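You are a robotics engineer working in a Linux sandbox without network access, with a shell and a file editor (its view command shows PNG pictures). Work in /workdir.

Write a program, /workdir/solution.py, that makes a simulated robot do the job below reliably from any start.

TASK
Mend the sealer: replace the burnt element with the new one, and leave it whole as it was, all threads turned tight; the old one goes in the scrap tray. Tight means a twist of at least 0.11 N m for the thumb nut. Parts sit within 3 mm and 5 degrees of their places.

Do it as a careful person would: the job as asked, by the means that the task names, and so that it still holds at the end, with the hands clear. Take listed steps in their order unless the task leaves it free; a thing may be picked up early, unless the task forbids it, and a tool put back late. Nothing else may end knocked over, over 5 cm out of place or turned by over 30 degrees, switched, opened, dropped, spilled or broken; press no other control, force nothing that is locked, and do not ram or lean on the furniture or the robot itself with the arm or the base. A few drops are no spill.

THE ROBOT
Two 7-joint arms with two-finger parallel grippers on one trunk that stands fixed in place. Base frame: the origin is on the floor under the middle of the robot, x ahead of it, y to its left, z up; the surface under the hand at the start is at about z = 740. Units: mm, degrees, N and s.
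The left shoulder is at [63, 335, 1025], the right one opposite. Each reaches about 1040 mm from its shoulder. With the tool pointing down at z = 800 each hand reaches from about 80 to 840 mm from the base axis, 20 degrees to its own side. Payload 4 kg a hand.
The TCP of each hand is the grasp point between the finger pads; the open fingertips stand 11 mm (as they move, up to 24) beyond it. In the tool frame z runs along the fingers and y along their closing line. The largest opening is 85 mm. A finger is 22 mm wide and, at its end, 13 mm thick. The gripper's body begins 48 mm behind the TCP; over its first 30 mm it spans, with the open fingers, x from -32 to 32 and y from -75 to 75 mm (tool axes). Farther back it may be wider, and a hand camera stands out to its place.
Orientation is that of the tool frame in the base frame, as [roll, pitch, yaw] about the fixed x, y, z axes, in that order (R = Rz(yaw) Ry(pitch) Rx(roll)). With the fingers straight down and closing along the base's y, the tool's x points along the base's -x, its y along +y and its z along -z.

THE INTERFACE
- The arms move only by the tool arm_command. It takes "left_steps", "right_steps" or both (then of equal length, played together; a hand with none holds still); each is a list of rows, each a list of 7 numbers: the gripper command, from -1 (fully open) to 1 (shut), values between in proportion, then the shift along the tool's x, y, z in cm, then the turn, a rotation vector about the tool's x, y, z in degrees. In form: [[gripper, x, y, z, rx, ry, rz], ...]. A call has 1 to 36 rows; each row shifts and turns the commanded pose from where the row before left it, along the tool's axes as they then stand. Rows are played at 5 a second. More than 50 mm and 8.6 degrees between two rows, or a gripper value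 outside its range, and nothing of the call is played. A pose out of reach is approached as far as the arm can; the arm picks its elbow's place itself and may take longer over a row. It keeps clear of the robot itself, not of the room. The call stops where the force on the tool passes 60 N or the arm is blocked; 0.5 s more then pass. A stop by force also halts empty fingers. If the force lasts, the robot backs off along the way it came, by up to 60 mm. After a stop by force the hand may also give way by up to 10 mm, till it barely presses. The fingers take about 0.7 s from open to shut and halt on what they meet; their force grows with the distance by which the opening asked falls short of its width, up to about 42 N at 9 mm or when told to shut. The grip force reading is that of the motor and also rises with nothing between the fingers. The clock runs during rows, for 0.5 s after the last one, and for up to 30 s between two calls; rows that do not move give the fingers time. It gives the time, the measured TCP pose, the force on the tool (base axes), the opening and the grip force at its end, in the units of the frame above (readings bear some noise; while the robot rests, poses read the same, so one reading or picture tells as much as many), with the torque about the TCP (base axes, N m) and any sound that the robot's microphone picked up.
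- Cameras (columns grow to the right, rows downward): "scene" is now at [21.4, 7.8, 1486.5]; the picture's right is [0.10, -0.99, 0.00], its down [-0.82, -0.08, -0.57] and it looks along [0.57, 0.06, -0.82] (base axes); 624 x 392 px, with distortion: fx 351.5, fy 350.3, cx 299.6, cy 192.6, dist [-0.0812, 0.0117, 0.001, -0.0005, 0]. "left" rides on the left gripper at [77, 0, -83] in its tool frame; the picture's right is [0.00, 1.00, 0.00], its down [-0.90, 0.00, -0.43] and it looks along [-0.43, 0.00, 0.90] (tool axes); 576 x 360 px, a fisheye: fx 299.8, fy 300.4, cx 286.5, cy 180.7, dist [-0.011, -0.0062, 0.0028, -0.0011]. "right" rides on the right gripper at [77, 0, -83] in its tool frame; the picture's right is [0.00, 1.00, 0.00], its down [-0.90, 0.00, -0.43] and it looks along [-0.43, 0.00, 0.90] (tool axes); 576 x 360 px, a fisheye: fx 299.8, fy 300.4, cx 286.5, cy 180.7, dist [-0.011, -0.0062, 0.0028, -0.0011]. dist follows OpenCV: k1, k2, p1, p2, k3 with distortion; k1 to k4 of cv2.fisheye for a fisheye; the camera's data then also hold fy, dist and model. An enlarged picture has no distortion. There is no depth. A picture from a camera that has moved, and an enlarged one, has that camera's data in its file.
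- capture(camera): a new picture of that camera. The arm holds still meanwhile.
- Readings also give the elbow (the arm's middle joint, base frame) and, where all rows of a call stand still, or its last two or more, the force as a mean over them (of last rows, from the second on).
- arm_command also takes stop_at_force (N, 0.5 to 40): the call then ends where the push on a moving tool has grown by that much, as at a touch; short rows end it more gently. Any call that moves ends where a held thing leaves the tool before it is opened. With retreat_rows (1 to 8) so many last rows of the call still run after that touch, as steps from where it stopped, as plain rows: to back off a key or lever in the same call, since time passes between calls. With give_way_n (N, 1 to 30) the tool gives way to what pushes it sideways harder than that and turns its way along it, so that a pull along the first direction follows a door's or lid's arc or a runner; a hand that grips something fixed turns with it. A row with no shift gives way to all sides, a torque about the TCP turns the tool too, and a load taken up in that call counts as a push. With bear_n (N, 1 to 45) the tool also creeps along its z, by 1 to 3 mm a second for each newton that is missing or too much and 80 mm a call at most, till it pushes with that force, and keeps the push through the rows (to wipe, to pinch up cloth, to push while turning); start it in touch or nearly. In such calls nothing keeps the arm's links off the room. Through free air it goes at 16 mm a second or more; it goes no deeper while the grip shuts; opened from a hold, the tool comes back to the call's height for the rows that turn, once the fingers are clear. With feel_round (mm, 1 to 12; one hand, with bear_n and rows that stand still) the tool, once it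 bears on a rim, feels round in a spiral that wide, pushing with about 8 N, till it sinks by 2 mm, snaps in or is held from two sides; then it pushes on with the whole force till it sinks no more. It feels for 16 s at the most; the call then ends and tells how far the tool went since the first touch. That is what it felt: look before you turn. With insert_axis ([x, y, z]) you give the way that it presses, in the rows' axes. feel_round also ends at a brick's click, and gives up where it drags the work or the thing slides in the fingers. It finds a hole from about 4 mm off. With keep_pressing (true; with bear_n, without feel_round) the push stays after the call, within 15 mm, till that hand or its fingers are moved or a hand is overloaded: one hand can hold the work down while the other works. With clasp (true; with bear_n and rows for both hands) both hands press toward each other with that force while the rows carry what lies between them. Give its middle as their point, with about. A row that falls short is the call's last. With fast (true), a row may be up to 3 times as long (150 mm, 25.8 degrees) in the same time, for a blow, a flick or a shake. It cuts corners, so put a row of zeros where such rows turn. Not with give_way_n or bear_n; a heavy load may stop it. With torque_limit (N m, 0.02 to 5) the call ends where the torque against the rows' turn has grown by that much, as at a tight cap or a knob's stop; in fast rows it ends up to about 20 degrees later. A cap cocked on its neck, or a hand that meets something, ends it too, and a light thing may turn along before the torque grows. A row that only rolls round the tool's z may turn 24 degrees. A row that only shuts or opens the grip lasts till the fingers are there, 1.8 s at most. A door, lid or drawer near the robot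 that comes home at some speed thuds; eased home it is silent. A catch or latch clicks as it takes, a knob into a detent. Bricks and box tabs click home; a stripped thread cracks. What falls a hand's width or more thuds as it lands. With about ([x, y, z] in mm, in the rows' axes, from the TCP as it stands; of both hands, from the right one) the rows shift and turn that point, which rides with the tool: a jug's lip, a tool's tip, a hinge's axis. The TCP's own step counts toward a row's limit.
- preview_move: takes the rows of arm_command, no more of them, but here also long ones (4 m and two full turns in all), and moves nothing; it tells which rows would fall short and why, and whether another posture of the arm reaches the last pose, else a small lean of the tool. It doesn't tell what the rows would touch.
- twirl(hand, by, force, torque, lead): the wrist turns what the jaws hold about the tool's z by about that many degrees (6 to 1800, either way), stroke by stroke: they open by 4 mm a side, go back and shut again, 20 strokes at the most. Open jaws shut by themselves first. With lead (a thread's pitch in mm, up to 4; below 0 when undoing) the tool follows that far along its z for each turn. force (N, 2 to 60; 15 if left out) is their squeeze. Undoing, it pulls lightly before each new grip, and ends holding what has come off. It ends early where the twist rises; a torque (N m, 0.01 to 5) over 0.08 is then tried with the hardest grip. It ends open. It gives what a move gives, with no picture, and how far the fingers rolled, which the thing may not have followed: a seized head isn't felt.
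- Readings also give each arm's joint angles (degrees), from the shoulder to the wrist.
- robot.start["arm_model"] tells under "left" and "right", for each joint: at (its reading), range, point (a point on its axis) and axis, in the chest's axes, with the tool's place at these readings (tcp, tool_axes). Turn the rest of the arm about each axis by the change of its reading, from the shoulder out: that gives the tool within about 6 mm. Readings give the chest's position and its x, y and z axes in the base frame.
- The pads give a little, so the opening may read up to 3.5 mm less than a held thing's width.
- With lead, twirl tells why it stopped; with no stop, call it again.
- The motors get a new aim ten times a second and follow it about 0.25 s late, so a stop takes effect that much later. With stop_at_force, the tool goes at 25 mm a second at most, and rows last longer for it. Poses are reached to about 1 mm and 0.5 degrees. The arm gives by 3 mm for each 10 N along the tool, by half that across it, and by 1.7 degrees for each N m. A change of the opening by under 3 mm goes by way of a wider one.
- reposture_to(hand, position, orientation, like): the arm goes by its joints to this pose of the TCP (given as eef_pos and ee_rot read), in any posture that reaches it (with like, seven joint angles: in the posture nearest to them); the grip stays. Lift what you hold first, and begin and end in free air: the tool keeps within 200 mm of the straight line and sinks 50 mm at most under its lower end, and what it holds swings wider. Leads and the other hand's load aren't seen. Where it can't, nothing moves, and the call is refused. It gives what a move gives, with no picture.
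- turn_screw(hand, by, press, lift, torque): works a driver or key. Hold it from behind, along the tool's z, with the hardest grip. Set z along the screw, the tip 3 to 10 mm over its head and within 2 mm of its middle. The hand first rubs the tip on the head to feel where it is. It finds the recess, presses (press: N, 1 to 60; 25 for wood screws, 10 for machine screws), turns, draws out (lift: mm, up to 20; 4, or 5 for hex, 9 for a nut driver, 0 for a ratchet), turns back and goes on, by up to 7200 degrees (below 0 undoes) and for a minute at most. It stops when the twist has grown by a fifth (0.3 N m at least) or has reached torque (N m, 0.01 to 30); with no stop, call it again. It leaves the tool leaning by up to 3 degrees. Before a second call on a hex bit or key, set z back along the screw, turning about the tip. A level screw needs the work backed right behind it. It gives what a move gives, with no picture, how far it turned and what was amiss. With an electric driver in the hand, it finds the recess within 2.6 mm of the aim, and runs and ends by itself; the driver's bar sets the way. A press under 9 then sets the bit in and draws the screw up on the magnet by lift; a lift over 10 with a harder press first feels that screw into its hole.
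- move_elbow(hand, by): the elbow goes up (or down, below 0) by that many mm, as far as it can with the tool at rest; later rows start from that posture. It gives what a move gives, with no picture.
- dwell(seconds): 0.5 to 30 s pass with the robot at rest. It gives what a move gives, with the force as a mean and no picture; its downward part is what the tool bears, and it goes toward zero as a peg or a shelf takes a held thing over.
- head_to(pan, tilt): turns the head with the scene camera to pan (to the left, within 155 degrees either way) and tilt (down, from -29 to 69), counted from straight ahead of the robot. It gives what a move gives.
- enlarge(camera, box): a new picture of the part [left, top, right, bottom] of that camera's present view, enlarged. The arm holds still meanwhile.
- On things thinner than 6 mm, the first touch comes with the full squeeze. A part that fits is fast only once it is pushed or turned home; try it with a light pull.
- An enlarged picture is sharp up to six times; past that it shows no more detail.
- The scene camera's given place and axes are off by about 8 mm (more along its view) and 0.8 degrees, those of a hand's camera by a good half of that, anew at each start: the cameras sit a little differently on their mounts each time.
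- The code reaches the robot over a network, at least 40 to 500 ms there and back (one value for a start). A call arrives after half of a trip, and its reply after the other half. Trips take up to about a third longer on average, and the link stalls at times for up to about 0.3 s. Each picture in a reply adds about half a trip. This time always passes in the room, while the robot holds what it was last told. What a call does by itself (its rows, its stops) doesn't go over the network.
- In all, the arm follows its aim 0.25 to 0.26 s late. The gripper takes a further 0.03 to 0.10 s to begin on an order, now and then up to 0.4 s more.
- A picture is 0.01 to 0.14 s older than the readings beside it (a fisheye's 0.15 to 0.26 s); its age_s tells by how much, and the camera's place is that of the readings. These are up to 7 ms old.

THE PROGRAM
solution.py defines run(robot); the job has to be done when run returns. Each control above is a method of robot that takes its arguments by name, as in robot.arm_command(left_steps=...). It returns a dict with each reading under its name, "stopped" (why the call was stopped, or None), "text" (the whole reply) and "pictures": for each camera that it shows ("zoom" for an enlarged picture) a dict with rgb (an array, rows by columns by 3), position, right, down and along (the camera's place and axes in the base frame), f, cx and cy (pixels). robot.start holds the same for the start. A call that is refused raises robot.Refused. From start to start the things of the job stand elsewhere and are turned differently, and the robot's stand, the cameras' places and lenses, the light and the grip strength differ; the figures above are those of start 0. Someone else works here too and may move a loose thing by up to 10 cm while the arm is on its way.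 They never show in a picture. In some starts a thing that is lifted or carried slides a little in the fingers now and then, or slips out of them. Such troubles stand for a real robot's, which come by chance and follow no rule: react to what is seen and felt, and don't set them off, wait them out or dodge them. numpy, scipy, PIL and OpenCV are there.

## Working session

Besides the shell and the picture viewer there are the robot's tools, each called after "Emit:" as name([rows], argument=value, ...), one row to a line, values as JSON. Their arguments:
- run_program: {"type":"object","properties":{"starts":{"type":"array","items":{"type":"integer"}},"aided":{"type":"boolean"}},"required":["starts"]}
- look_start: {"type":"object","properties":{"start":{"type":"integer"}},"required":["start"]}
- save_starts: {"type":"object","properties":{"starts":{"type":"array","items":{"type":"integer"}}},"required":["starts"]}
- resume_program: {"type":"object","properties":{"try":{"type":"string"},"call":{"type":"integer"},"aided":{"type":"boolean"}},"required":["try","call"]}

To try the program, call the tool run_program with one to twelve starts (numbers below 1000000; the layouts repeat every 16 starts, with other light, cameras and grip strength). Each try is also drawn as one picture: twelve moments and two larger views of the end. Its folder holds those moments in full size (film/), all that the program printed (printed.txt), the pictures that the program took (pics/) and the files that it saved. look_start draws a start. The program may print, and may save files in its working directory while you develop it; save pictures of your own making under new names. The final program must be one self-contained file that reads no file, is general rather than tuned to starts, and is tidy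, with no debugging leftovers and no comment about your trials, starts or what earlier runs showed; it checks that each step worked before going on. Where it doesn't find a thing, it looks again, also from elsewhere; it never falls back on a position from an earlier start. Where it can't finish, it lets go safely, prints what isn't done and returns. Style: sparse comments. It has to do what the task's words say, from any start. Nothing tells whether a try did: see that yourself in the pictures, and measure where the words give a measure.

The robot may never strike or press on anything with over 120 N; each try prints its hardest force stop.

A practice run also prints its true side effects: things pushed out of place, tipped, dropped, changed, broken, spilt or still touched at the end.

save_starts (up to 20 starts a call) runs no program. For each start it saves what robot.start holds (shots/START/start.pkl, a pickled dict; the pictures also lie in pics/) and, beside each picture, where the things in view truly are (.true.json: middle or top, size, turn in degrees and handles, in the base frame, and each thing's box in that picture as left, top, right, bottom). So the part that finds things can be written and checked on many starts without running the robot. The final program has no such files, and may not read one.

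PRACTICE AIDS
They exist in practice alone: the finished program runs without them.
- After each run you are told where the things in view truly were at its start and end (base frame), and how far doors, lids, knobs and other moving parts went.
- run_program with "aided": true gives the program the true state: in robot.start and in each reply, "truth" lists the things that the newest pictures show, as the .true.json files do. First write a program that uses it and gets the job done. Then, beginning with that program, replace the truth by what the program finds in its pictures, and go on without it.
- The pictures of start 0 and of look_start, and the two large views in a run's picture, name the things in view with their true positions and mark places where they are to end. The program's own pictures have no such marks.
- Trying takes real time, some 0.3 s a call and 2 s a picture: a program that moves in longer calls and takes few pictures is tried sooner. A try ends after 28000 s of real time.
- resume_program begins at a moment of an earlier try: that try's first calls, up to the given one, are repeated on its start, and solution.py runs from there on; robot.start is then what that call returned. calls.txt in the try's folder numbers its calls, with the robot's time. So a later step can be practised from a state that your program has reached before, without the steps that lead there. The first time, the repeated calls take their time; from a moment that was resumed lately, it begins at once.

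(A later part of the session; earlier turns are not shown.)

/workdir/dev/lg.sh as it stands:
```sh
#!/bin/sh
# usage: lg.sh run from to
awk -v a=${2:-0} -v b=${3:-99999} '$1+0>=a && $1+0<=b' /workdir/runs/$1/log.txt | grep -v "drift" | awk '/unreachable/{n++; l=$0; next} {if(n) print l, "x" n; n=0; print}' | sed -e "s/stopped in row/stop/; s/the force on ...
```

```bash
cd /workdir; cat src/10_geometry.py src/20_models.py
```

```text
"""Mend the sealer: strip it, swap the burnt element for the new one and build it up again."""
import contextlib
import functools
import itertools

import cv2
import numpy as np
from scipy.spatial import cKDTree
from scipy.spatial.transform import Rotation as Rot

# ---------------------------------------------------------------- geometry (mm, degrees, 4x4 poses)

inv = np.linalg.inv
norm = np.linalg.norm
UP = np.array([0.0, 0.0, 1.0])
DOWN = np.diag([-1.0, 1.0, -1.0, 1.0])


def pose(place=(0, 0, 0), axes=np.eye(3)):
    T = np.eye(4)
    T[:3, :3], T[:3, 3] = axes, place
    return T


def shift(x=0, y=0, z=0):
    return pose((x, y, z))


def turn(x=0, y=0, z=0):
    return pose(axes=Rot.from_rotvec([x, y, z], degrees=True).as_matrix())


def nudge(d):
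    return shift(*d[:3]) @ turn(*d[3:])


def down(yaw, lean=0):
    """Fingers down. At yaw 0 the hand camera is on the robot's side; a positive lean raises it."""
    return turn(z=yaw) @ DOWN @ turn(y=lean)


def placed(T, place):
    return pose(place, T[:3, :3])


def raised(T, height):
    return shift(z=height) @ T


def swung(T, axis, to):
    """T turned about its own origin by the least angle that brings the axis to the given direction."""
    return pose(T[:3, 3], Rot.align_vectors([to], [axis])[0].as_matrix() @ T[:3, :3])


def plumb(tool):
    return swung(tool, tool[:3, 2], -UP)


def apart(A, B):
    return norm(A[:2, 3] - B[:2, 3])


def apply(T, points):
    return np.asarray(points, float) @ T[:3, :3].T + T[:3, 3]


def heading(v):
    return np.degrees(np.arctan2(v[1], v[0]))


def between(a, b):
    return np.degrees(np.arccos(np.clip(np.dot(a, b) / norm(a) / norm(b), -1, 1)))


def grid(*spans, step):
    axes = [np.linspace(a, b, int(np.ceil((b - a) / step)) + 1) for a, b in spans]
    return np.stack(np.meshgrid(*axes, indexing='ij'), -1).reshape(-1, len(spans))


def solid(xs, ys, zs, radius=0.0):
    """A box, or with a radius an upright cylinder: (pose, half sizes, radius)."""
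    spans = np.array([xs, ys, zs], float)
    return shift(*spans.mean(1)), np.abs(spans[:, 1] - spans[:, 0]) / 2, radius


def moved(T, solids):
    return [(T @ M, half, radius) for M, half, radius in solids]


def skin(solids, step):
    points = []
    for M, half, radius in solids:
        cloud = grid(*zip(-half, half), step=step)
        if radius:
            cloud[:, :2] *= radius / np.maximum(norm(cloud[:, :2], axis=1), radius)[:, None]
        points.append(apply(M, cloud[distance([(np.eye(4), half, radius)], cloud) > -1e-3]))
    return np.vstack(points)


def distance(solids, points):
    """Signed distance from each point to the nearest solid."""
    best = np.full(np.shape(points)[:-1], 1e3)
    for M, half, radius in solids:
        q = np.abs(apply(inv(M), points)) - half
        a, b, c = q[..., 0] + radius, q[..., 1] + radius, q[..., 2]
        side = np.hypot(np.maximum(a, 0), np.maximum(b, 0)) + np.minimum(np.maximum(a, b), 0) - radius
        d = np.hypot(np.maximum(side, 0), np.maximum(c, 0)) + np.minimum(np.maximum(side, c), 0)
        best = np.minimum(best, d)
    return best


# An edge sample is a row: point, tangent, the normals of its two faces, and its sort.
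SHARP, OUTLINE, BLANK = 0, 1, 2


def line(a, b, first, second, step, sort=SHARP):
    a, b = np.array(a, float), np.array(b, float)
    n = max(2, int(norm(b - a) / step))
    return np.array([[*(a + (b - a) * (k + 0.5) / n), *((b - a) / norm(b - a)), *first, *second, sort]
                     for k in range(n)])


def box_edges(xs, ys, zs, step=8):
    spans, rows = (xs, ys, zs), []
    for k in range(3):
        i, j = (k + 1) % 3, (k + 2) % 3
        for u in (0, 1):
            for v in (0, 1):
                ends = np.zeros((2, 3))
                ends[:, k], ends[:, i], ends[:, j] = spans[k], spans[i][u], spans[j][v]
                length = norm(ends[1] - ends[0])
                if length > 5:
                    normals = np.eye(3)[i] * (2 * u - 1), np.eye(3)[j] * (2 * v - 1)
                    rows.append(line(*ends, *normals, min(step, length / 12)))
    return np.vstack(rows)


def lathe_edges(profile, count=32):
    """Edges of a round body; the profile (radius, height) runs from the bottom face to the top face."""
    profile, rows = np.array(profile, float), []
    run = np.diff(profile, axis=0)
    normals = np.vstack([[0, -1], run[:, ::-1] * [1, -1] / norm(run, axis=1)[:, None], [0, 1]])
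    spin = lambda rz, a: [rz[0] * np.cos(a), rz[0] * np.sin(a), rz[1]]
    for a in np.arange(count) * 2 * np.pi / count:
        for k, point in enumerate(profile):
            sort = OUTLINE if normals[k] @ normals[k + 1] > 0.5 else SHARP
            rows.append([*spin(point, a), -np.sin(a), np.cos(a), 0, *spin(normals[k], a), *spin(normals[k + 1], a), sort])
        for k in np.flatnonzero(run[:, 0] == 0):
            faces = spin((1, 0), a - np.pi / count), spin((1, 0), a + np.pi / count)
            rows += list(line(spin(profile[k], a), spin(profile[k + 1], a), *faces, 1.6, OUTLINE))
    return np.array(rows)


def ring_edges(x, y, z, radius, sort=SHARP):
    """A circle on a part's top (z > 0) or bottom face."""
    face = UP * np.sign(z)
    return np.array([[x + radius * np.cos(a), y + radius * np.sin(a), z, -np.sin(a), np.cos(a), 0, *face, *face, sort]
                     for a in np.arange(20) * np.pi / 10])


def moved_edges(T, edges):
    return np.hstack([apply(T, edges[:, :3]), *(edges[:, k:k + 3] @ T[:3, :3].T for k in (3, 6, 9)), edges[:, 12:]])


# ---------------------------------------------------------------- models

class Kind:
    """A sort of thing. Its origin is its middle; long things lie along y.

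    Probes are (points, colours, +1 or -1): where these colours are or are not to be seen.
    The sheen holds the colours that its shiny faces may take on besides.
    """

    def __init__(self, solids, edges, probes, width=0, depth=0, sheen=('pale',), small=False):
        self.solids, self.edges, self.probes, self.sheen = solids, edges, probes, sheen
        self.width, self.depth, self.small = width, depth, small
        self.outline = skin(solids, 20) if edges is None else edges[:, :3]
        self.colours = probes[0][1]


def dots(xs, ys, z):
    return np.array([[x, y, z] for x in xs for y in ys], float)


def bar_probes(half_width, half_length, z, colours):
    along = np.linspace(4 - half_length, half_length - 4, 14)
    across = np.array([-0.7, 0, 0.7]) * half_width
    return [(dots(across, along, z), colours, 1),
            (dots([-half_width - 5, half_width + 5], along, z), colours, -1),
            (dots(across, [-half_length - 4, half_length + 4], z), colours, -1),
            (dots(across[::2], [2 - half_length, half_length - 2], z), colours, 1)]


def small_kind(profile, marks, colour):
    ball = grid((-1, 1), (-1, 1), (-1, 1), step=1)
    ball = ball / np.maximum(norm(ball, axis=1), 1)[:, None]
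    radius = max(r for r, _ in profile)
    solids = [solid((-r, r), (-r, r), (z, top), r) for (r, z), (s, top) in zip(profile, profile[1:]) if r >= s]
    probes = [(ball * 6.5, (colour,), 1), (ball * 6.5, (colour, 'pale'), 1), (ball[ball.any(1)] * 16, (colour,), -1)]
    return Kind(solids, np.vstack([lathe_edges(profile), *marks]), probes, 2 * radius, 5.3, small=True)


def element_kind(colours):
    size = (-7, 7), (-113, 113), (-2, 2)
    holes = [ring_edges(0, y, z, 3.5) for y in (-104, 104) for z in (-2, 2)]
    strip = [line((x, -98, z), (x, 98, z), z * UP, z * UP, 8, sort)
             for x in (-3, 3) for z, sort in ((2, SHARP), (-2, BLANK))]
    return Kind([solid(*size)], np.vstack([box_edges(*size), *holes, *strip]), bar_probes(7, 113, 1, colours),
                14, 1.2, ('black',))


def cover_kind():
    hood, plate = ((-11.5, 11.5), (-78, 78), (-7.5, 7.5)), ((-34.5, -11.5), (-78, 78), (-7.5, -4.5))
    holes = [moved_edges(shift(z=-6), ring_edges(-24.5, y, z, 3.4)) for y in (-50, 50) for z in (-1.5, 1.5)]
    channel = [line((x, -76, z), (x, 76, z), z * UP, z * UP, 8, sort)
               for x in (-8.5, 8.5) for z, sort in ((-7.5, SHARP), (7.5, BLANK))]
    shiny = dots([-31, -22], np.linspace(-70, 70, 8), -4.5), ('pale', 'black', 'brown'), 1
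    return Kind([solid(*hood), solid(*plate)], np.vstack([box_edges(*hood), box_edges(*plate), *holes, *channel]),
                bar_probes(11.5, 78, 6, ('orange', 'wood')) + [shiny], 23, 2.3, shiny[1])


NUT = small_kind([(6, -7.5), (6, -3.5), (9.3, -3.5), (9.3, 7.5)],
                 [ring_edges(0, 0, 7.5, 3.2), ring_edges(0, 0, -7.5, 4)], 'gold')
CLIP = small_kind([(8, -9), (8, 7), (7.4, 8.4), (6, 9)],
                  [ring_edges(0, 0, 9, 3.8, BLANK), ring_edges(0, 0, -9, 3.8)], 'black')
OLD, NEW, COVER = element_kind(('brown', 'black')), element_kind(('pale',)), cover_kind()
TRAY = Kind([solid((-45, 45), (-135, 135), (-12, -8))]
            + [solid((40 * s, 46 * s), (-135, 135), (-12, 13)) for s in (-1, 1)]
            + [solid((-45, 45), (130 * s, 136 * s), (-12, 13)) for s in (-1, 1)], None, bar_probes(45, 135, 11, ('red',)))

# The sealer's frame: origin on the table under the middle of the element, x to its back, y to its lever.
NUT_SEATS = [shift(0, y, 77.5) for y in (-104, 104)]
CLIP_SEATS = [shift(-25, y, 70) for y in (-50, 50)]
ELEMENT_SEAT, COVER_SEAT = shift(0, 0, 68), shift(-0.5, 0, 65.5)
TABLE_HEIGHT = 740
TABLE = solid((-2000, 2000), (-2000, 2000), (-500, 0))
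BEHIND = moved(shift(x=60) @ turn(y=20), [solid((0, 200), (-260, 260), (0, 290))])
HOUSING = [solid((-38, 20), (-141, 172), (0, 58)), solid((-52, -38), (-141, 172), (0, 55)),
           solid((-68, -52), (-141, 172), (0, 47)), solid((-18, 18), (143, 172), (58, 92)),
           *moved(shift(0, 144, 90) @ turn(x=-24), [solid((-14, 14), (-3, 24), (-10, 300))]),
           solid((-5.5, 5.5), (-110, 110), (58, 66)),
           *(solid((-2.5, 2.5), (y - 2.5, y + 2.5), (58, 77)) for y in (-104, 104)),
           *(solid((-27.5, -22.5), (y - 2.5, y + 2.5), (58, 75)) for y in (-50, 50))]


def sealer_kind():
    parts = [(COVER_SEAT, COVER)] + [(T, NUT) for T in NUT_SEATS] + [(T, CLIP) for T in CLIP_SEATS]
    probes = [(apply(COVER_SEAT, points), *rest) for points, *rest in COVER.probes[:3]]
    for seats, kind in ((NUT_SEATS, NUT), (CLIP_SEATS, CLIP)):
        probes.append((np.vstack([apply(T, kind.probes[0][0]) for T in seats]), kind.colours, 1))
    probes.append((dots([-55, -44], np.linspace(-130, 130, 10), 50), ('teal',), 1))
    return Kind(sum((moved(T, kind.solids) for T, kind in parts), moved(ELEMENT_SEAT, OLD.solids)),
                np.vstack([moved_edges(T, kind.edges) for T, kind in parts]), probes)


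SEALER = sealer_kind()
CAMERA = shift(77, 0, -83)
TIP = 24


def finger_solids(gap):
    tip = np.sqrt(57.15 ** 2 - (gap / 2 - 5.3) ** 2) - 57.15 + TIP if gap > 50 else TIP
    links = [(11, 13, 20, 0), (14, 21, 38, 20), (20, 34, 58, 38)]
    return [solid((-x, x), (s * gap / 2, s * min(gap / 2 + y, 75)), (tip - far, tip - near))
            for x, y, far, near in links for s in (-1, 1)]


@functools.lru_cache(None)
def hand_points(gap):
    body = [solid((-20, 20), (-68, 68), (-48, -34)), solid((-20, 20), (-75, 75), (-90, -48)),
            solid((-33, 33), (-45, 45), (-90, -48)), solid((33, 97), (-16, 16), (-110, -66)),
            solid((-55, 85), (-44, 44), (-190, -90)), solid((-48, 48), (-48, 48), (-330, -190))]
    return np.vstack([skin(finger_solids(gap)[:2], 4.5), skin(finger_solids(gap)[2:], 8), skin(body, 18)])
```

```bash
cd /workdir; cat src/30_vision.py; cat dev/trace.py dev/inj.py dev/sc2.py
```

```text
# ---------------------------------------------------------------- vision

# Colours as runs of (log red/green, log blue/green, log brightness), counted from the table's.
SHADES = dict(
    table=[(0, 0, -1.0), (0, 0, 0.25)],
    teal=[(-0.3, 0.22, -1.0), (-0.28, 0.22, -0.3), (-0.04, 0.17, 0.15)],
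    red=[(0.55, 0.06, 0.1), (1.15, 0, -0.2), (0.85, 0, -1.1)],
    orange=[(0.35, -0.22, 0.25), (0.42, -0.36, -0.2), (0.38, -0.28, -1.0)],
    wood=[(0.28, -0.07, 0.3), (0.4, -0.13, -0.35)],
    gold=[(0.12, -0.12, 0.35), (0.38, -0.9, 0), (0.42, -0.7, -0.8), (0.12, -0.35, -1.2), (0.12, -0.45, -0.4)],
    black=[(0.14, 0.12, -0.5), (0.1, 0.1, -2.2)],
    brown=[(0.27, 0.03, -0.45), (0.27, 0.03, -1.4)],
    pale=[(0.13, 0.11, -0.35), (0.13, 0.11, 0.6), (0.18, 0.01, 0.3), (0.18, 0.01, -0.2)])
SHADE_STEP = np.array([0.025, 0.025, 0.1])
SHADE_LOW = np.array([-0.6, -1.2, -2.4])
SHADE_COUNT = np.array([80, 68, 34])


@functools.lru_cache(None)
def colour_table():
    runs = [(k, np.linspace(a, b, 12)) for k, run in enumerate(SHADES.values()) for a, b in zip(run, run[1:])]
    tree = cKDTree(np.vstack([points for _, points in runs]) / SHADE_STEP)
    cells = np.stack(np.indices(SHADE_COUNT), -1) + SHADE_LOW / SHADE_STEP
    return np.repeat([k for k, _ in runs], 12)[tree.query(cells)[1]]


class View:
    """A hand camera's picture. The mount corrects the camera's stated place on the hand."""

    def __init__(self, picture, tool, gap, mount, tint=None):
        self.tool, self.gap, self.mount = tool, gap, mount
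        axes = np.stack([picture['right'], picture['down'], picture['along']], 1)
        self.stated = pose(axes=tool[:3, :3].T @ axes)
        self.focal = np.array([picture['f'], picture.get('fy', picture['f'])])
        self.centre = np.array([picture['cx'], picture['cy']])
        self.fisheye = [*picture['dist'][::-1], 1] if picture.get('model') == 'fisheye' else None
        rgb = cv2.GaussianBlur(picture['rgb'].astype(np.float32), (0, 0), 0.6 if self.fisheye else 0.9)
        self.size = np.array(rgb.shape[1::-1])
        self.lab = cv2.cvtColor(rgb / 255, cv2.COLOR_RGB2Lab) * np.float32([1, 1.5, 1.5])
        log = np.log(rgb + 8)
        shade = np.dstack([log[..., 0] - log[..., 1], log[..., 2] - log[..., 1], log.max(2)])
        if tint is None:
            green = (shade[..., 0] < -0.04) & (shade[..., 0] > -0.25) & (np.abs(shade[..., 1] + 0.14) < 0.1)
            tint = np.median(shade[green], axis=0) if green.any() else np.array([-0.1, -0.14, 5.3])
        self.tint = tint
        cell = np.clip(np.round((shade - tint - SHADE_LOW) / SHADE_STEP), 0, SHADE_COUNT - 1).astype(int)
        self.classes = colour_table()[cell[..., 0], cell[..., 1], cell[..., 2]]
        self.hidden = self.silhouette(moved(tool, finger_solids(gap)))
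        self.maps = {}

    def eye(self, mount=None):
        return self.tool @ CAMERA @ (self.mount if mount is None else mount) @ self.stated

    def pixels(self, points, mount=None):
        q = apply(inv(self.eye(mount)), points)
        if self.fisheye:
            r = norm(q[..., :2], axis=-1) + 1e-9
            angle = np.arctan2(r, q[..., 2])
            scale = angle * np.polyval(self.fisheye, np.minimum(angle, 1.3) ** 2) / r
        else:
            scale = 1 / np.maximum(q[..., 2], 1)
        return self.centre + self.focal * q[..., :2] * scale[..., None]

    def rays(self, pixels):
        q = (pixels - self.centre) / self.focal
        if self.fisheye:
            r = angle = norm(q, axis=-1) + 1e-9
            for _ in range(4):
                angle = np.minimum(r / np.polyval(self.fisheye, angle ** 2), 1.4)
            q = q * (np.tan(angle) / r)[:, None]
        rays = np.c_[q, np.ones(len(q))] @ self.eye()[:3, :3].T
        return rays / norm(rays, axis=1)[:, None]

    def silhouette(self, solids):
        image = np.zeros(self.size[::-1], np.uint8)
        for one in solids:
            outline = self.pixels(skin([one], 5 if one[2] else 15)).round().clip(-5000, 5000)
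            cv2.fillConvexPoly(image, cv2.convexHull(outline.astype(np.int32)), 1)
        return image

    def mask(self, colours):
        return np.array([name in colours for name in SHADES])[self.classes] & (self.hidden == 0)

    def sample(self, image, points):
        """The image's values at the points, and 0 outside it."""
        u, v = np.moveaxis(np.round(self.pixels(points)).astype(int), -1, 0)
        inside = (u >= 0) & (v >= 0) & (u < self.size[0]) & (v < self.size[1])
        return image[v * inside, u * inside] * inside

    def match(self, colours, points):
        """+1 where the points show these colours, -1 where they show others, 0 where they can't be seen."""
        if colours not in self.maps:
            signed = (2 * self.mask(colours).astype(np.float32) - 1) * (1 - self.hidden)
            self.maps[colours] = cv2.GaussianBlur(signed, (0, 0), self.focal[0] / 400)
        return self.sample(self.maps[colours], points)

    def contrast(self):
        blur = self.focal[0] / 1200 + 0.5
        lab = cv2.GaussianBlur(self.lab, (0, 0), blur)
        slope = np.sqrt(sum((g ** 2).sum(2) for g in np.gradient(lab, axis=(0, 1))))
        return np.tanh(slope * blur / 2.5) * (1 - self.hidden)

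    def visible(self, edges, solids):
        sight = self.eye()[:3, 3] - edges[:, :3]
        sight /= norm(sight, axis=1)[:, None]
        first, second = (sight * edges[:, 6:9]).sum(1) > 0, (sight * edges[:, 9:12]).sum(1) > 0
        facing = np.where(edges[:, 12] == OUTLINE, first != second, first | second)
        k = np.flatnonzero(facing & (self.sample(1 - self.hidden, edges[:, :3]) > 0))
        ways = edges[k, None, :3] + sight[k, None] * np.geomspace(1, 110, 22)[:, None]
        return k[distance(solids, ways).min(1, initial=0) > -0.3]

    def find_edges(self, edges, reach):
        """For each sample: the nearest clear edge across it, its normal, pixels per mm, and its strength."""
        uv = self.pixels(edges[:, :3])
        along = self.pixels(edges[:, :3] + 0.1 * edges[:, 3:6]) - uv
        along /= norm(along, axis=1)[:, None] + 1e-9
        normal = along[:, ::-1] * [1, -1]
        scale = self.focal[0] / norm(edges[:, :3] - self.eye()[:3, 3], axis=1)[:, None]
        width = np.maximum(reach * scale, 1.2)
        pitch = np.maximum(width / 12, 0.5)
        offsets, half = pitch * np.arange(-24, 25), np.maximum(np.maximum(pitch, 0.1 * scale), 0.8)
        step = 0
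        for aside in (-1, 0, 1):
            base = uv + aside * along * np.maximum(0.25 * scale, 1)
            for sign in (-1, 1):
                at = base[:, None] + normal[:, None] * (offsets + sign * half)[..., None]
                step = step + sign / 3 * cv2.remap(self.lab, at.astype(np.float32), None, cv2.INTER_LINEAR,
                                                   borderMode=cv2.BORDER_REPLICATE)
        step = norm(step, axis=2)
        before, here, after = step[:, :-2], step[:, 1:-1], step[:, 2:]
        merit = ((here >= before) & (here > after)) * np.sqrt(here) * np.exp(-0.5 * (offsets[:, 1:-1] / width) ** 2)
        best = np.arange(len(edges)), merit.argmax(1)
        a, b, c = before[best], here[best], after[best]
        offset = offsets[:, 1:-1][best] + pitch[:, 0] * np.clip(0.5 * (a - c) / (a - 2 * b + c - 1e-6), -0.5, 0.5)
        return uv + normal * offset[:, None], normal, np.minimum(scale[:, 0], 4), np.minimum(b / 4, 1) ** 2


def colour_score(views, kind, T, nudges=np.zeros((1, 6))):
    turns = Rot.from_rotvec(nudges[:, 3:], degrees=True).as_matrix()
    total = 0
    for points, colours, sign in kind.probes:
        points = apply(T, points @ turns.transpose(0, 2, 1) + nudges[:, None, :3])
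        total = total + sign * sum(view.match(colours, points).mean(1) for view in views)
    return total / len(views) / len(kind.probes)


def match_colours(views, kind, T, spread):
    """Coarse pose by a shrinking random search round T. Returns it with its score (1 at best)."""
    random, spread = np.random.default_rng(0), np.array(spread, float)
    mean, sigma = np.zeros(6), spread
    for _ in range(14):
        nudges = mean + sigma * random.standard_normal((400, 6))
        score = colour_score(views, kind, T, nudges) - 0.005 * ((nudges / (spread + 1e-9)) ** 2).sum(1)
        best = nudges[np.argsort(-score)[:25]]
        mean, sigma = best.mean(0), 0.8 * best.std(0) + 0.25 * sigma
    return T @ nudge(mean), colour_score(views, kind, T @ nudge(mean))[0]


def slide(views, kind, T, others, span):
    """T shifted, by up to the span along each axis, to where its edges lie on the most contrast."""
    shifts = grid(*((-s, s) for s in span), step=0.9)
    edges, score = moved_edges(T, kind.edges[kind.edges[:, 12] != BLANK]), -1e-3 * norm(shifts, axis=1)
    for view in views:
        points = edges[view.visible(edges, moved(T, kind.solids) + list(others)), :3]
        score += view.sample(view.contrast, points[::len(points) // 90 + 1] + shifts[:, None]).sum(1)
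    return shift(*shifts[score.argmax()]) @ T


def match_edges(views, kind, T, freedom, axes=None, others=(), reaches=(2, 1.2, 0.7, 0.4), mount_freedom=(0,) * 6):
    """Fine pose by least squares on edges. Returns it with the share of its edges that were found.

    The freedoms are the spreads allowed along and about the axes (the thing's own if none are given).
    """
    frame = T if axes is None else placed(axes, T[:3, 3])
    local, mount = inv(frame) @ T, views[0].mount
    sigma, x = np.array([*freedom, *mount_freedom], float), np.zeros(12)
    free = np.flatnonzero(sigma)

    def misses(x):
        T, M = frame @ nudge(x[:6]) @ local, mount @ nudge(x[6:])
        return np.concatenate([((view.pixels(apply(T, kind.edges[k, :3]), M) - uv) * normal).sum(1) / scale
                               for view, k, uv, normal, scale, _ in found])

    for reach in reaches:
        edges, solids = moved_edges(T, kind.edges), moved(T, kind.solids) + list(others)
        seen = [(view, view.visible(edges, solids)) for view in views]
        found = [(view, k, *view.find_edges(edges[k], reach)) for view, k in seen if len(k)]
        if sum(len(k) for _, k in seen) < 15:
            return T, 0.0
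        strength = np.concatenate([f[5] for f in found])
        blank = np.concatenate([kind.edges[f[1], 12] == BLANK for f in found])
        miss = misses(x)
        slope = np.stack([(misses(x + 0.01 * np.eye(12)[k]) - miss) / 0.01 for k in free], 1)
        change = np.zeros(len(free))
        for limit in np.array([1, 0.5, 0.5, 0.5]) * reach:
            weight = 4 * strength * ~blank / (1 + ((miss + slope @ change) / limit) ** 2) ** 2
            change = -np.linalg.solve(slope.T @ (slope * weight[:, None]) + np.diag(sigma[free] ** -2),
                                      slope.T @ (weight * miss) + x[free] / sigma[free] ** 2)
        x[free] += change
        T = frame @ nudge(x[:6]) @ local
        for view in views:
            view.mount = mount @ nudge(x[6:])
    hit = strength * np.exp(-0.5 * (misses(x) / np.where(blank, 0.8, 0.35)) ** 2)
    return T, float(hit[~blank].mean() - 2 * hit[blank].sum() / len(hit))


def levelled(T, kind):
    """The nearest attitude in which the thing rests on a flat surface."""
    if kind.small and abs(T[2, 2]) < 0.7:
        return swung(T, T[:3, 2], T[:3, 2] * [1, 1, 0])
    axis = T[:3, 0] if not kind.small and abs(T[2, 0]) > abs(T[2, 2]) else T[:3, 2]
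    return swung(T, axis, UP * np.sign(axis[2]))


def recognise(views, kind, guess, others):
    """The thing's pose near the guess, from two close views, in whichever attitude fits best; or None."""
    if kind.small:
        T = match_colours(views, kind, shift(*guess[:3, 3]), (9, 9, 4, 0, 0, 0))[0]
        rough, freedom = [T], (2, 2, 2, 8, 8, 0)
        turned = [T @ turn(x=180)] + [T @ turn(z=a) @ turn(y=90) for a in range(0, 360, 24)]
        turned += [T @ turn(z=a) @ turn(y=51) for a in range(0, 360, 36) if kind is NUT]  # propped on its boss
    else:
        T = shift(*guess[:3, 3]) @ turn(z=heading(guess[:3, 1]) - 90) @ turn(x=90 - between(guess[:3, 1], UP))
        if kind is COVER and guess[2, 2] < 0:
            T = T @ turn(z=180)
        spread = (6, 12, 9, 5, 8 * (kind is COVER), 3)
        rough, freedom = [match_colours(views, kind, T @ turn(x=a), spread)[0] for a in (0, 180)], (2, 3, 3, 2, 6, 1)
        turned = [T @ turn(y=a) for T in rough for a in (90, -90)]
        turned = [raised(T, -distance(others, apply(T, kind.outline)).min()) for T in turned]
        turned += [raised(T, 6) for T in rough] + [T @ turn(y=a) for T in rough for a in (25, -25)]
    starts = [guess] + rough + [slide(views, kind, T, others, (4.5, 4.5, 4.5)) for T in rough + turned]

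    def sunk(T):
        return distance(others[:1], apply(T, kind.outline)).min() < -3.5

    def merit(fit):
        T, quality = fit
        return quality + 0.5 * shape_score(views, kind, T) - sunk(T) + 0.04 * (between(T[:3, 2], guess[:3, 2]) < 40)

    T, quality = max((match_edges(views, kind, T, freedom, others=others) for T in starts), key=merit)
    flat, flat_quality = match_edges(views, kind, levelled(T, kind), (2, 2, 2, 0, 0, 3), np.eye(4), others, (1, 0.6, 0.4))
    if flat_quality > quality - (0.14 if between(flat[:3, 2], T[:3, 2]) < 7 else 0.04):
        T, quality = flat, flat_quality
    good = quality > 0.4 and not sunk(T) and shape_score(views, kind, T) > (0.35 if kind.small else 0.5)
    return T if good else None


def shape_score(views, kind, T):
    """How well the thing's colours fill its silhouette and end there (1 at best)."""
    scores = []
    for view in views:
        inside = view.silhouette(moved(T, kind.solids))
        band = 4 * view.focal[0] / norm(T[:3, 3] - view.eye()[:3, 3])
        away = cv2.distanceTransform(1 - inside, cv2.DIST_L2, 3)
        share = lambda colours, region: view.mask(colours)[region].sum() / (1 + (view.hidden[region] == 0).sum())
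        scores.append(share(kind.colours + kind.sheen, inside > 0) - share(kind.colours, (away > band / 6) & (away < band)))
    return np.mean(scores)


def sightings(view, kind, ground, height):
    """Rough poses of all that looks like this kind in a wide view, resting on the ground solids, with scores."""
    count, labels = cv2.connectedComponents(view.mask(kind.colours).astype(np.uint8))
    eye, found = view.eye()[:3, 3], []
    size = np.ptp(kind.probes[0][0], axis=0)[1] + 6
    for label in np.flatnonzero(np.bincount(labels.ravel(), minlength=count)[1:] >= 12) + 1:
        pixels = np.argwhere(labels == label)[:, ::-1]
        rays = view.rays(pixels[::len(pixels) // 400 + 1])
        way = eye + rays.mean(0) * np.arange(60, 1000, 2.0)[:, None]
        hits = way[distance(ground, way) < height]
        if not len(hits) or rays[:, 2].max() > -0.2:
            continue
        blob = (eye + rays * ((hits[0, 2] - eye[2]) / rays[:, 2:]))[:, :2]
        axis = np.linalg.eigh(np.cov(blob.T))[1][:, 1]
        if not 0.3 * size < np.ptp(blob @ axis) < (3 if kind.small else 1.6) * size:
            continue
        seed = shift(*blob.mean(0), hits[0, 2]) @ turn(z=heading(axis) - 90)
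        if kind is SEALER:
            seed = raised(seed, -height)
        spread = (4, 4, 0, 0, 0, 0) if kind.small else (5, 25, 4, 2 * (kind not in (SEALER, TRAY)), 0, 3)
        ways = (0, 180) if kind in (SEALER, COVER) else (0,)
        found.append(max((match_colours([view], kind, seed @ turn(z=a), spread) for a in ways), key=lambda f: f[1]))
    return sorted(found, key=lambda f: -f[1])


# ---- development tracing (not part of the final program)
import pickle, time, traceback
_log = open('log.txt', 'w'); _state = dict(n=0, t=0, depth=0, truth=None)
np.set_printoptions(precision=1, suppress=True, linewidth=200)
def _say(*a): print('%6.1f' % _state['t'], ' ' * _state['depth'], *a, file=_log, flush=True)
def _fmt(a):
    J = _state.get('job')
    if isinstance(a, Part): return a.name.split()[-1] + ('' if a.seat is None or not a.kind.small else '%+d' % a.seat[1, 3])
    if isinstance(a, np.ndarray) and a.shape == (4, 4):
        T = inv(J.sealer) @ a if J and J.sealer is not None else a
        return '<%.1f %.1f %.1f y%.1f z%.1f@%.0f>' % (*T[:3, 3], heading(T[:3, 1]) - 90, between(T[:3, 2], UP), heading(T[:3, 2]))
    if isinstance(a, tuple): return '(' + ' '.join(_fmt(x) for x in a) + ')'
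    if isinstance(a, (float, np.floating)): return '%.2f' % a
    return str(a) if isinstance(a, (int, bool, str, type(None), np.bool_)) else '.'
def _wrap(owner, name, enter=True):
    f = getattr(owner, name) if owner else globals()[name]
    def g(*a, **k):
        args = ' '.join(_fmt(x) for x in a[1 if owner else 0:])
        if enter: _say(name, args, _state['job'].hand.side[0].upper(), 'j%.0f,%.0f,%.0f' % tuple(np.array(_state['job'].hand.joints)[[2, 4, 5]]) if name in ('lift', 'let_go') else '')
        _state['depth'] += 1
        try: r = f(*a, **k)
        except (Retry, GiveUp) as e:
            if not getattr(e, 'said', 0): e.said = 1; _say('!!', name, e); print('%.0f' % _state['t'], name, e)
            raise
        finally: _state['depth'] -= 1
        if name == 'wring': _say(_state['tz'][-16:])
        if (r is not None and name != 'survey') or not enter: _say(name, '' if enter else args, '->', _fmt(r))
        return r
    if owner: setattr(owner, name, g)
    else: globals()[name] = g
for _n in 'find_sealer calibrate change_hands survey inspect take shove seize lift check_grip let_go lower put_down unscrew start_thread wring tighten move_aside turn_over park fetch over_tray scrap lay_on screw_on press_on check_whole recover withdraw'.split(): _wrap(Job, _n)
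_wrap(Job, 'stroke', False)
_me = match_edges
def match_edges(views, kind, T, freedom, *a, **k):
    r = _me(views, kind, T, freedom, *a, **k)
    if _state.get('fits') is not None: _state['fits'].append(r)
    else: _say('fit', _fmt(r), k.get('mount_freedom') and np.r_[views[0].mount[:3, 3], Rot.from_matrix(views[0].mount[:3, :3]).as_rotvec(degrees=True)] if 'mount_freedom' in k else '')
    return r
def _collect(f, name):
    def g(*a, **k):
        _state['fits'] = []
        if name == 'recognise': pickle.dump(dict(views=[v.n for v in a[0]], kind=[n for n in 'NUT CLIP OLD NEW COVER'.split() if globals()[n] is a[1]][0], guess=a[2], others=a[3], S=_state['job'].sealer, truth=_state['truth']), open('r%03d.pkl' % a[0][0].n, 'wb'))
        else: h = a[0].hand; before = h.grip; pickle.dump(dict(grip=h.grip, kind=[n for n in 'NUT CLIP OLD NEW COVER'.split() if globals()[n] is h.load.kind][0]), open('g%03d.pkl' % (_state['n'] + 1), 'wb'))
        try: return f(*a, **k)
        finally:
            F, _state['fits'] = _state['fits'], None
            if name == 'recognise':
                b = max(F[:-1], key=lambda x: x[1]); o = [x[1] for x in F[:-1] if between(x[0][:3, 2], b[0][:3, 2]) > 60]
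                _say('v%d best' % a[0][0].n, _fmt(b), 'flat %.2f other %.2f' % (F[-1][1], max(o, default=0)), _truth(b[0]))
            elif F:
                b = max(F, key=lambda x: x[1]); d = inv(h.at) @ b[0] @ inv(before)
                _say('v%d grip' % _state['n'], (inv(h.at) @ b[0])[:3, 3] - before[:3, 3], Rot.from_matrix(d[:3, :3]).as_rotvec(degrees=True), 'q %.2f' % b[1], _truth(b[0]))
    return g
recognise = _collect(recognise, 'recognise'); Job.check_grip = _collect(Job.check_grip, 'grip')
def _truth(T):
    c = [t for t in _state['truth'] or [] if 'centre' in t]
    if not c: return ''
    t = min(c, key=lambda t: norm(t['centre'] - T[:3, 3])); return 'true %s %s tilt %s' % (t['name'].split()[-1], t['centre'] - T[:3, 3], t['tilt'])
_vi = View.__init__
def _view(self, picture, tool, gap, mount, tint=None):
    _vi(self, picture, tool, gap, mount, tint); _state['n'] += 1; self.n = _state['n']
    pickle.dump(dict(pic=dict(picture, rgb=cv2.imencode('.png', picture['rgb'])[1]), tool=tool, gap=gap, mount=mount, tint=self.tint, truth=_state['truth']), open('v%03d.pkl' % self.n, 'wb'))
View.__init__ = _view
_rd = Hand.read
def _read(self, reply):
    _state['t'] = reply['t']
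    r = _rd(self, reply)
    _state.setdefault('tz', []).append(int(round(self.twist * 100)))
    extra = [l[:90] for l in self.text.split('\n') if l.startswith(('heard', 'stopped', 'right hand', 'left hand'))]
    if extra: _say('~', _fmt(self.at), self.force, 'tz %.2f gap %.1f' % (self.twist, self.gap), extra)
    return r
Hand.read = _read
_rp = Hand.straighten
def _reposture(self, goal):
    _say('reposture', self.joints); _rp(self, goal); _say('now', self.joints)
Hand.straighten = _reposture
_re = Hand.reaches
def _reaches(self, way):
    r = _re(self, way)
    if not r: _say('unreachable', _fmt(way[-1]), _state.get('pv', '')[:110].replace('\n', ' '))
    return r
Hand.reaches = _reaches
class _Spy:
    def __init__(self, robot): self._r = robot
    def __getattr__(self, name):
        f = getattr(self._r, name)
        if name == 'preview_move':
            def p(**k):
                r = f(**k); _state['pv'] = r['text']; return r
            return p
        if name not in ('capture', 'enlarge'): return f
        def g(**k):
            r = f(**k); _state['truth'] = r.get('truth')
            return r
        return g
def run(robot):
    _state['job'] = job = Job(_Spy(robot))
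    try: MAIN(job)
    except Exception as e: _say(traceback.format_exc()); print('CRASH', repr(e))
MAIN = Job.mend
_slip = dict(p=0, left=0, rng=np.random.default_rng(0), kinds=None)
_pl = Hand.play
def _play(self, rows, how):
    s = _slip
    if self.load and 'bear_n' not in how and len(rows) < 28 and s['left'] and (s['kinds'] is None or self.load.kind in s['kinds']) and s['rng'].random() < s['p'] * len(rows):
        s['left'] -= 1
        k = s['rng'].integers(0, len(rows)); g = 1 - 2 * (self.gap + 8) / 85
        rows = rows[:k] + [[g] + r[1:] for r in rows[k:k + 2]] + [[g] + [0] * 6] * 2 + [[g] + [0, 0, -1.2, 0, 0, 0]] * 2 + [[1] + [0] * 6] * 3
        _say('INJECT'); print('inject', self.load.name.split()[-1])
        try: return _pl(self, rows, {})
        finally: self.aim = self.at
    return _pl(self, rows, how)
Hand.play = _play
def slips(job, p, n, kinds=None):
    _slip.update(p=p, left=n, rng=np.random.default_rng(int(abs(job.hands[0].at[:3, 3].sum() * 10 + job.hands[0].force.sum() * 1000))), kinds=kinds)
def MAIN(job):
    slips(job, 0, 0)
    if _slip['rng'].random() < 0.55: slips(job, 0.011, 4, (OLD, NEW, COVER))
    else: slips(job, 0.008, 4, (NUT, CLIP))
    job.mend()
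```

```bash
cd /workdir; for s in 28 32 42; do echo == $s; grep -n -B14 -A8 "thumb nut is not where it was" runs/020_start$s/log.txt | grep -v drift | cut -c1-170 | head -40; done
```

```text
== 28
127- 681.7    lift element L j2,-2,29
128- 688.8    check_grip  L 
129- 688.8    v45 grip [-0.3 -0.6  0.2] [-0.7 -0.3 -0.3] q 0.88 true element [-0.8  0.1  0.1] tilt 0
130- 688.8   fetch  -> <0.0 -0.0 68.0 y0.0 z0.0@0>
131- 696.6   ~ <-1.1 -0.5 85.9 y89.5 z179.4@-10> [ 0.4  0.1 -0.1] tz 0.01 gap 14.0 ['stopped in row 19 (left hand): the force on the tool changed by as much as was asked;
132- 696.6   let_go  L j2,-2,71
133- 698.8   inspect element <-0.3 -0.3 68.6 y-0.2 z0.3@-65> L 
134- 708.7    v46 best (<3.5 0.7 63.2 y-0.2 z95.7@-0> 0.76) flat 0.76 other 0.76 true element [-4.  -0.7  5.1] tilt 0
135- 708.7   inspect  -> <-0.9 0.1 69.0 y-0.2 z0.0@-177>
136- 708.7  screw_on nut+104 L 
137- 708.7   fetch nut+104 . L 
138- 715.9    seize nut+104 <-109.1 99.9 26.6 y-180.0 z180.0@0> L 
139- 715.9     fit (<-109.3 99.7 7.9 y-0.5 z0.0@-106> 0.02) 
140- 715.9     fit (<-108.6 97.5 7.9 y-0.5 z0.0@-106> 0.02) 
141: 715.9     !! seize the thumb nut is not where it was
142- 715.9  recover  L 
143- 725.5  screw_on nut+104 L 
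144- 725.5   inspect nut+104 <-109.1 99.9 7.9 y-0.5 z0.0@-106> L 
145- 735.1    v49 best (<-141.8 97.5 11.7 y-0.3 z10.1@91> 0.18) flat 0.04 other 0.16 true clip [ 31.8 -47.7  -2.4] tilt 0
146- 735.1   survey  L 
147- 744.1   inspect nut+104 <-85.2 174.6 6.4 y-233.9 z0.0@0> L 
148- 751.4    v52 best (<-87.3 169.0 7.0 y-0.3 z1.8@21> 0.69) flat 0.66 other 0.36 true nut [-0.4 -0.6  0.4] tilt 0
149- 751.4   inspect  -> <-87.4 169.1 7.1 y-0.2 z0.0@12>
== 32
151- 702.7    check_grip  R 
152- 702.7    v54 grip [ 0.  -0.2  0.1] [-0.2 -0.3 -0.1] q 0.91 true element [-0.2  0.5  0.1] tilt 1
153- 702.7   fetch  -> <0.0 -0.0 68.0 y0.0 z0.0@0>
154- 710.1   ~ <-0.3 0.6 87.0 y-269.7 z179.5@0> [ 0.2 -0.5  0.1] tz 0.03 gap 14.2 ['stopped in row 18 (right hand): the force on the tool changed by as much as was asked;
155- 710.1   let_go  R j48,-42,71
156- 711.9   inspect element <0.0 0.7 68.9 y0.1 z0.4@-125> R 
157- 716.3    v55 best (<0.4 1.0 69.1 y0.1 z1.8@13> 0.79) flat 0.75 other 0.76 true element [-0.1  0.3 -0. ] tilt 0
158- 716.3   inspect  -> <0.5 0.8 68.7 y0.1 z0.0@-176>
159- 716.3  screw_on nut+104 R 
160- 716.3   fetch nut+104 . R 
161- 716.3    change_hands  R 
162- 740.1    seize nut+104 <-109.0 109.4 26.9 y0.0 z180.0@0> L 
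163- 740.1     fit (<-108.8 109.3 8.2 y-225.3 z0.0@76> 0.01) 
164- 740.1     fit (<-106.8 106.3 8.2 y-225.3 z0.0@76> 0.02) 
165: 740.1     !! seize the thumb nut is not where it was
166- 740.1  recover  L 
167- 744.8  screw_on nut+104 L 
168- 744.8   inspect nut+104 <-109.0 109.4 8.2 y-225.3 z0.0@76> L 
169- 753.5    v58 best (<-141.2 110.7 10.7 y-252.5 z51.2@107> 0.06) flat 0.01 other 0.02 true nut [26.  60.9 -3.1] tilt 0
170- 753.5   survey  L 
171- 761.9   inspect nut+104 <-117.6 173.9 7.7 y-229.9 z0.0@0> L 
172- 770.9    v61 best (<-115.6 171.8 7.4 y-0.2 z3.6@-160> 0.63) flat 0.62 other 0.40 true nut [ 0.8 -0.2  0.1] tilt 0
173- 770.9   inspect  -> <-115.5 171.9 8.0 y-0.4 z0.0@2>
== 42
152- 742.4  lay_on element L 
153- 742.4   survey  L 
154- 743.9   change_hands  L 
155- 756.1   inspect element <-81.2 -216.3 10.1 y-0.1 z0.8@-90> R 
156- 767.8    v52 best (<-74.1 -222.0 24.5 y-180.8 z167.2@-180> 0.21) flat 0.15 other 0.18 true cover [ 11.9 -38.4 -17.5] tilt 0
157- 772.4   inspect element <0.2 -4.6 74.1 y0.2 z0.0@-90> R 
158- 781.5    v55 best (<-0.2 0.2 69.1 y0.2 z3.8@-6> 0.77) flat 0.73 other 0.74 true element [ 0.3  0.  -1.1] tilt 0
159- 781.5   inspect  -> <-0.1 0.3 68.8 y0.1 z0.0@-180>
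160- 781.5  screw_on nut+104 R 
161- 781.5   fetch nut+104 . R 
162- 781.5    change_hands  R 
163- 800.8    seize nut+104 <-112.0 99.1 26.9 y0.0 z180.0@0> L 
164- 800.8     fit (<-112.4 99.1 8.2 y45.2 z0.0@-74> 0.02) 
165- 800.8     fit (<-113.3 95.9 8.2 y45.2 z0.0@-74> 0.03) 
166: 800.8     !! seize the thumb nut is not where it was
167- 800.8  recover  L 
168- 806.0  screw_on nut+104 L 
169- 806.0   inspect nut+104 <-112.0 99.1 8.2 y45.2 z0.0@-74> L 
170- 814.9    v58 best (<-112.8 103.5 5.4 y-180.0 z53.8@180> 0.02) flat 0.01 other 0.01 true clip [  2.6 -53.5   4.1] tilt 0
171- 814.9   survey  L 
172- 824.1   inspect nut+104 <-124.8 169.2 7.3 y-42.4 z0.0@0> L 
173- 833.7    v61 best (<-124.3 166.8 7.4 y0.1 z3.6@-167> 0.57) flat 0.52 other 0.36 true nut [0.  0.2 0.1] tilt 0
174- 833.7   inspect  -> <-124.3 166.8 7.6 y0.3 z0.0@20>
```

```bash
cd /workdir; dev/lg.sh 020_start36 840 1030 | head -70
```

```text
 840.5 INJECT
 845.8 !! fetch the new element slipped out
 845.8 recover R 
 857.3 lay_on element R 
 857.3 survey R 
 858.5 inspect element <-113.4 52.4 20.3 y-4.4 z1.2@86> R 
 864.9 v62 best (<-110.3 51.2 13.7 y-1.2 z10.6@-32> 0.79) flat 0.43 other 0.76 true element [ 0.5 -0. -1. ] tilt 6
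 864.9 inspect -> <-110.3 51.2 13.7 y-1.2 z10.6@-32>
 864.9 fetch element R 
 864.9 move_aside element R 
 864.9 survey R 
 871.2 take element R 
 882.6 seize element <-109.8 74.6 38.9 y88.8 z174.4@89> R 
 882.6 fit (<-110.5 51.3 13.7 y-1.1 z10.6@-32> 0.81) 
 882.6 fit (<-110.5 51.3 13.7 y-1.1 z10.6@-32> 0.81) 
 890.1 lift element R j49,-54,58
 891.9 put_down False R 
 891.9 !! put_down no room to set the new element down
 891.9 recover R 
 894.4 put_down R 
 894.4 !! put_down no room to set the new element down
 896.9 put_down R 
 896.9 !! put_down no room to set the new element down
 899.7 put_down R 
 899.7 !! put_down no room to set the new element down
 905.0 ~ <-110.2 77.3 34.9 y88.8 z179.7@134> [0.6 0.3 1.2] tz -0.05 gap 23.1 ['stop 19 : force
 905.0 let_go R j52,-50,62
 918.3 lay_on element R 
 918.3 change_hands R 
 929.2 inspect element <-111.3 51.6 17.9 y-1.3 z9.5@-2> L 
 940.9 v66 best (<-109.2 11.3 10.6 y0.6 z4.5@-71> 0.72) flat 0.39 other 0.70 true element [-0.2 0.1 1.1] tilt 5
 940.9 inspect -> <-109.2 11.3 10.6 y0.6 z4.5@-71>
 940.9 fetch element L 
 940.9 change_hands L 
 961.9 move_aside element R 
 961.9 survey R 
 963.2 take element R 
 974.5 seize element <-113.6 9.2 33.4 y89.8 z167.3@20> R 
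 974.5 fit (<-108.9 11.2 9.6 y0.5 z4.5@-71> 0.68) 
 974.5 fit (<-108.9 14.9 9.6 y0.5 z4.5@-71> 0.76) 
 981.3 lift element R j32,-48,28
 983.0 put_down False R 
 983.0 !! put_down no room to set the new element down
 983.0 recover R 
 985.5 put_down R 
 985.5 !! put_down no room to set the new element down
 987.9 put_down R 
 987.9 !! put_down no room to set the new element down
 990.3 put_down R 
 990.3 !! put_down no room to set the new element down
 996.0 ~ <-114.1 14.8 28.5 y-269.8 z179.7@45> [0.1 0.5 1.3] tz 0.01 gap 13.8 ['stop 22 : force
 996.0 let_go R j38,-40,50
1009.0 lay_on element R 
1009.0 inspect element <-114.1 14.6 9.5 y0.2 z13.3@-2> R 
1014.5 v70 best (<-113.8 11.3 11.5 y0.4 z5.4@-62> 0.72) flat 0.38 other 0.70 true element [-0. -0.1 -0.9] tilt 5
1014.5 inspect -> <-113.8 11.3 11.5 y0.4 z5.4@-62>
1014.5 fetch element R 
1022.9 seize element <-113.8 9.3 35.8 y-269.6 z175.3@90> R 
1022.9 fit (<-114.0 9.3 11.4 y0.5 z5.4@-62> 0.81) 
1022.9 fit (<-114.0 9.1 11.4 y0.5 z5.4@-62> 0.82) 
1027.6 ~ <-114.2 8.0 31.9 y-269.7 z175.6@93> [-1. 0.5 -0.2] tz -0.01 gap 29.7 ['stop 7 : force
```

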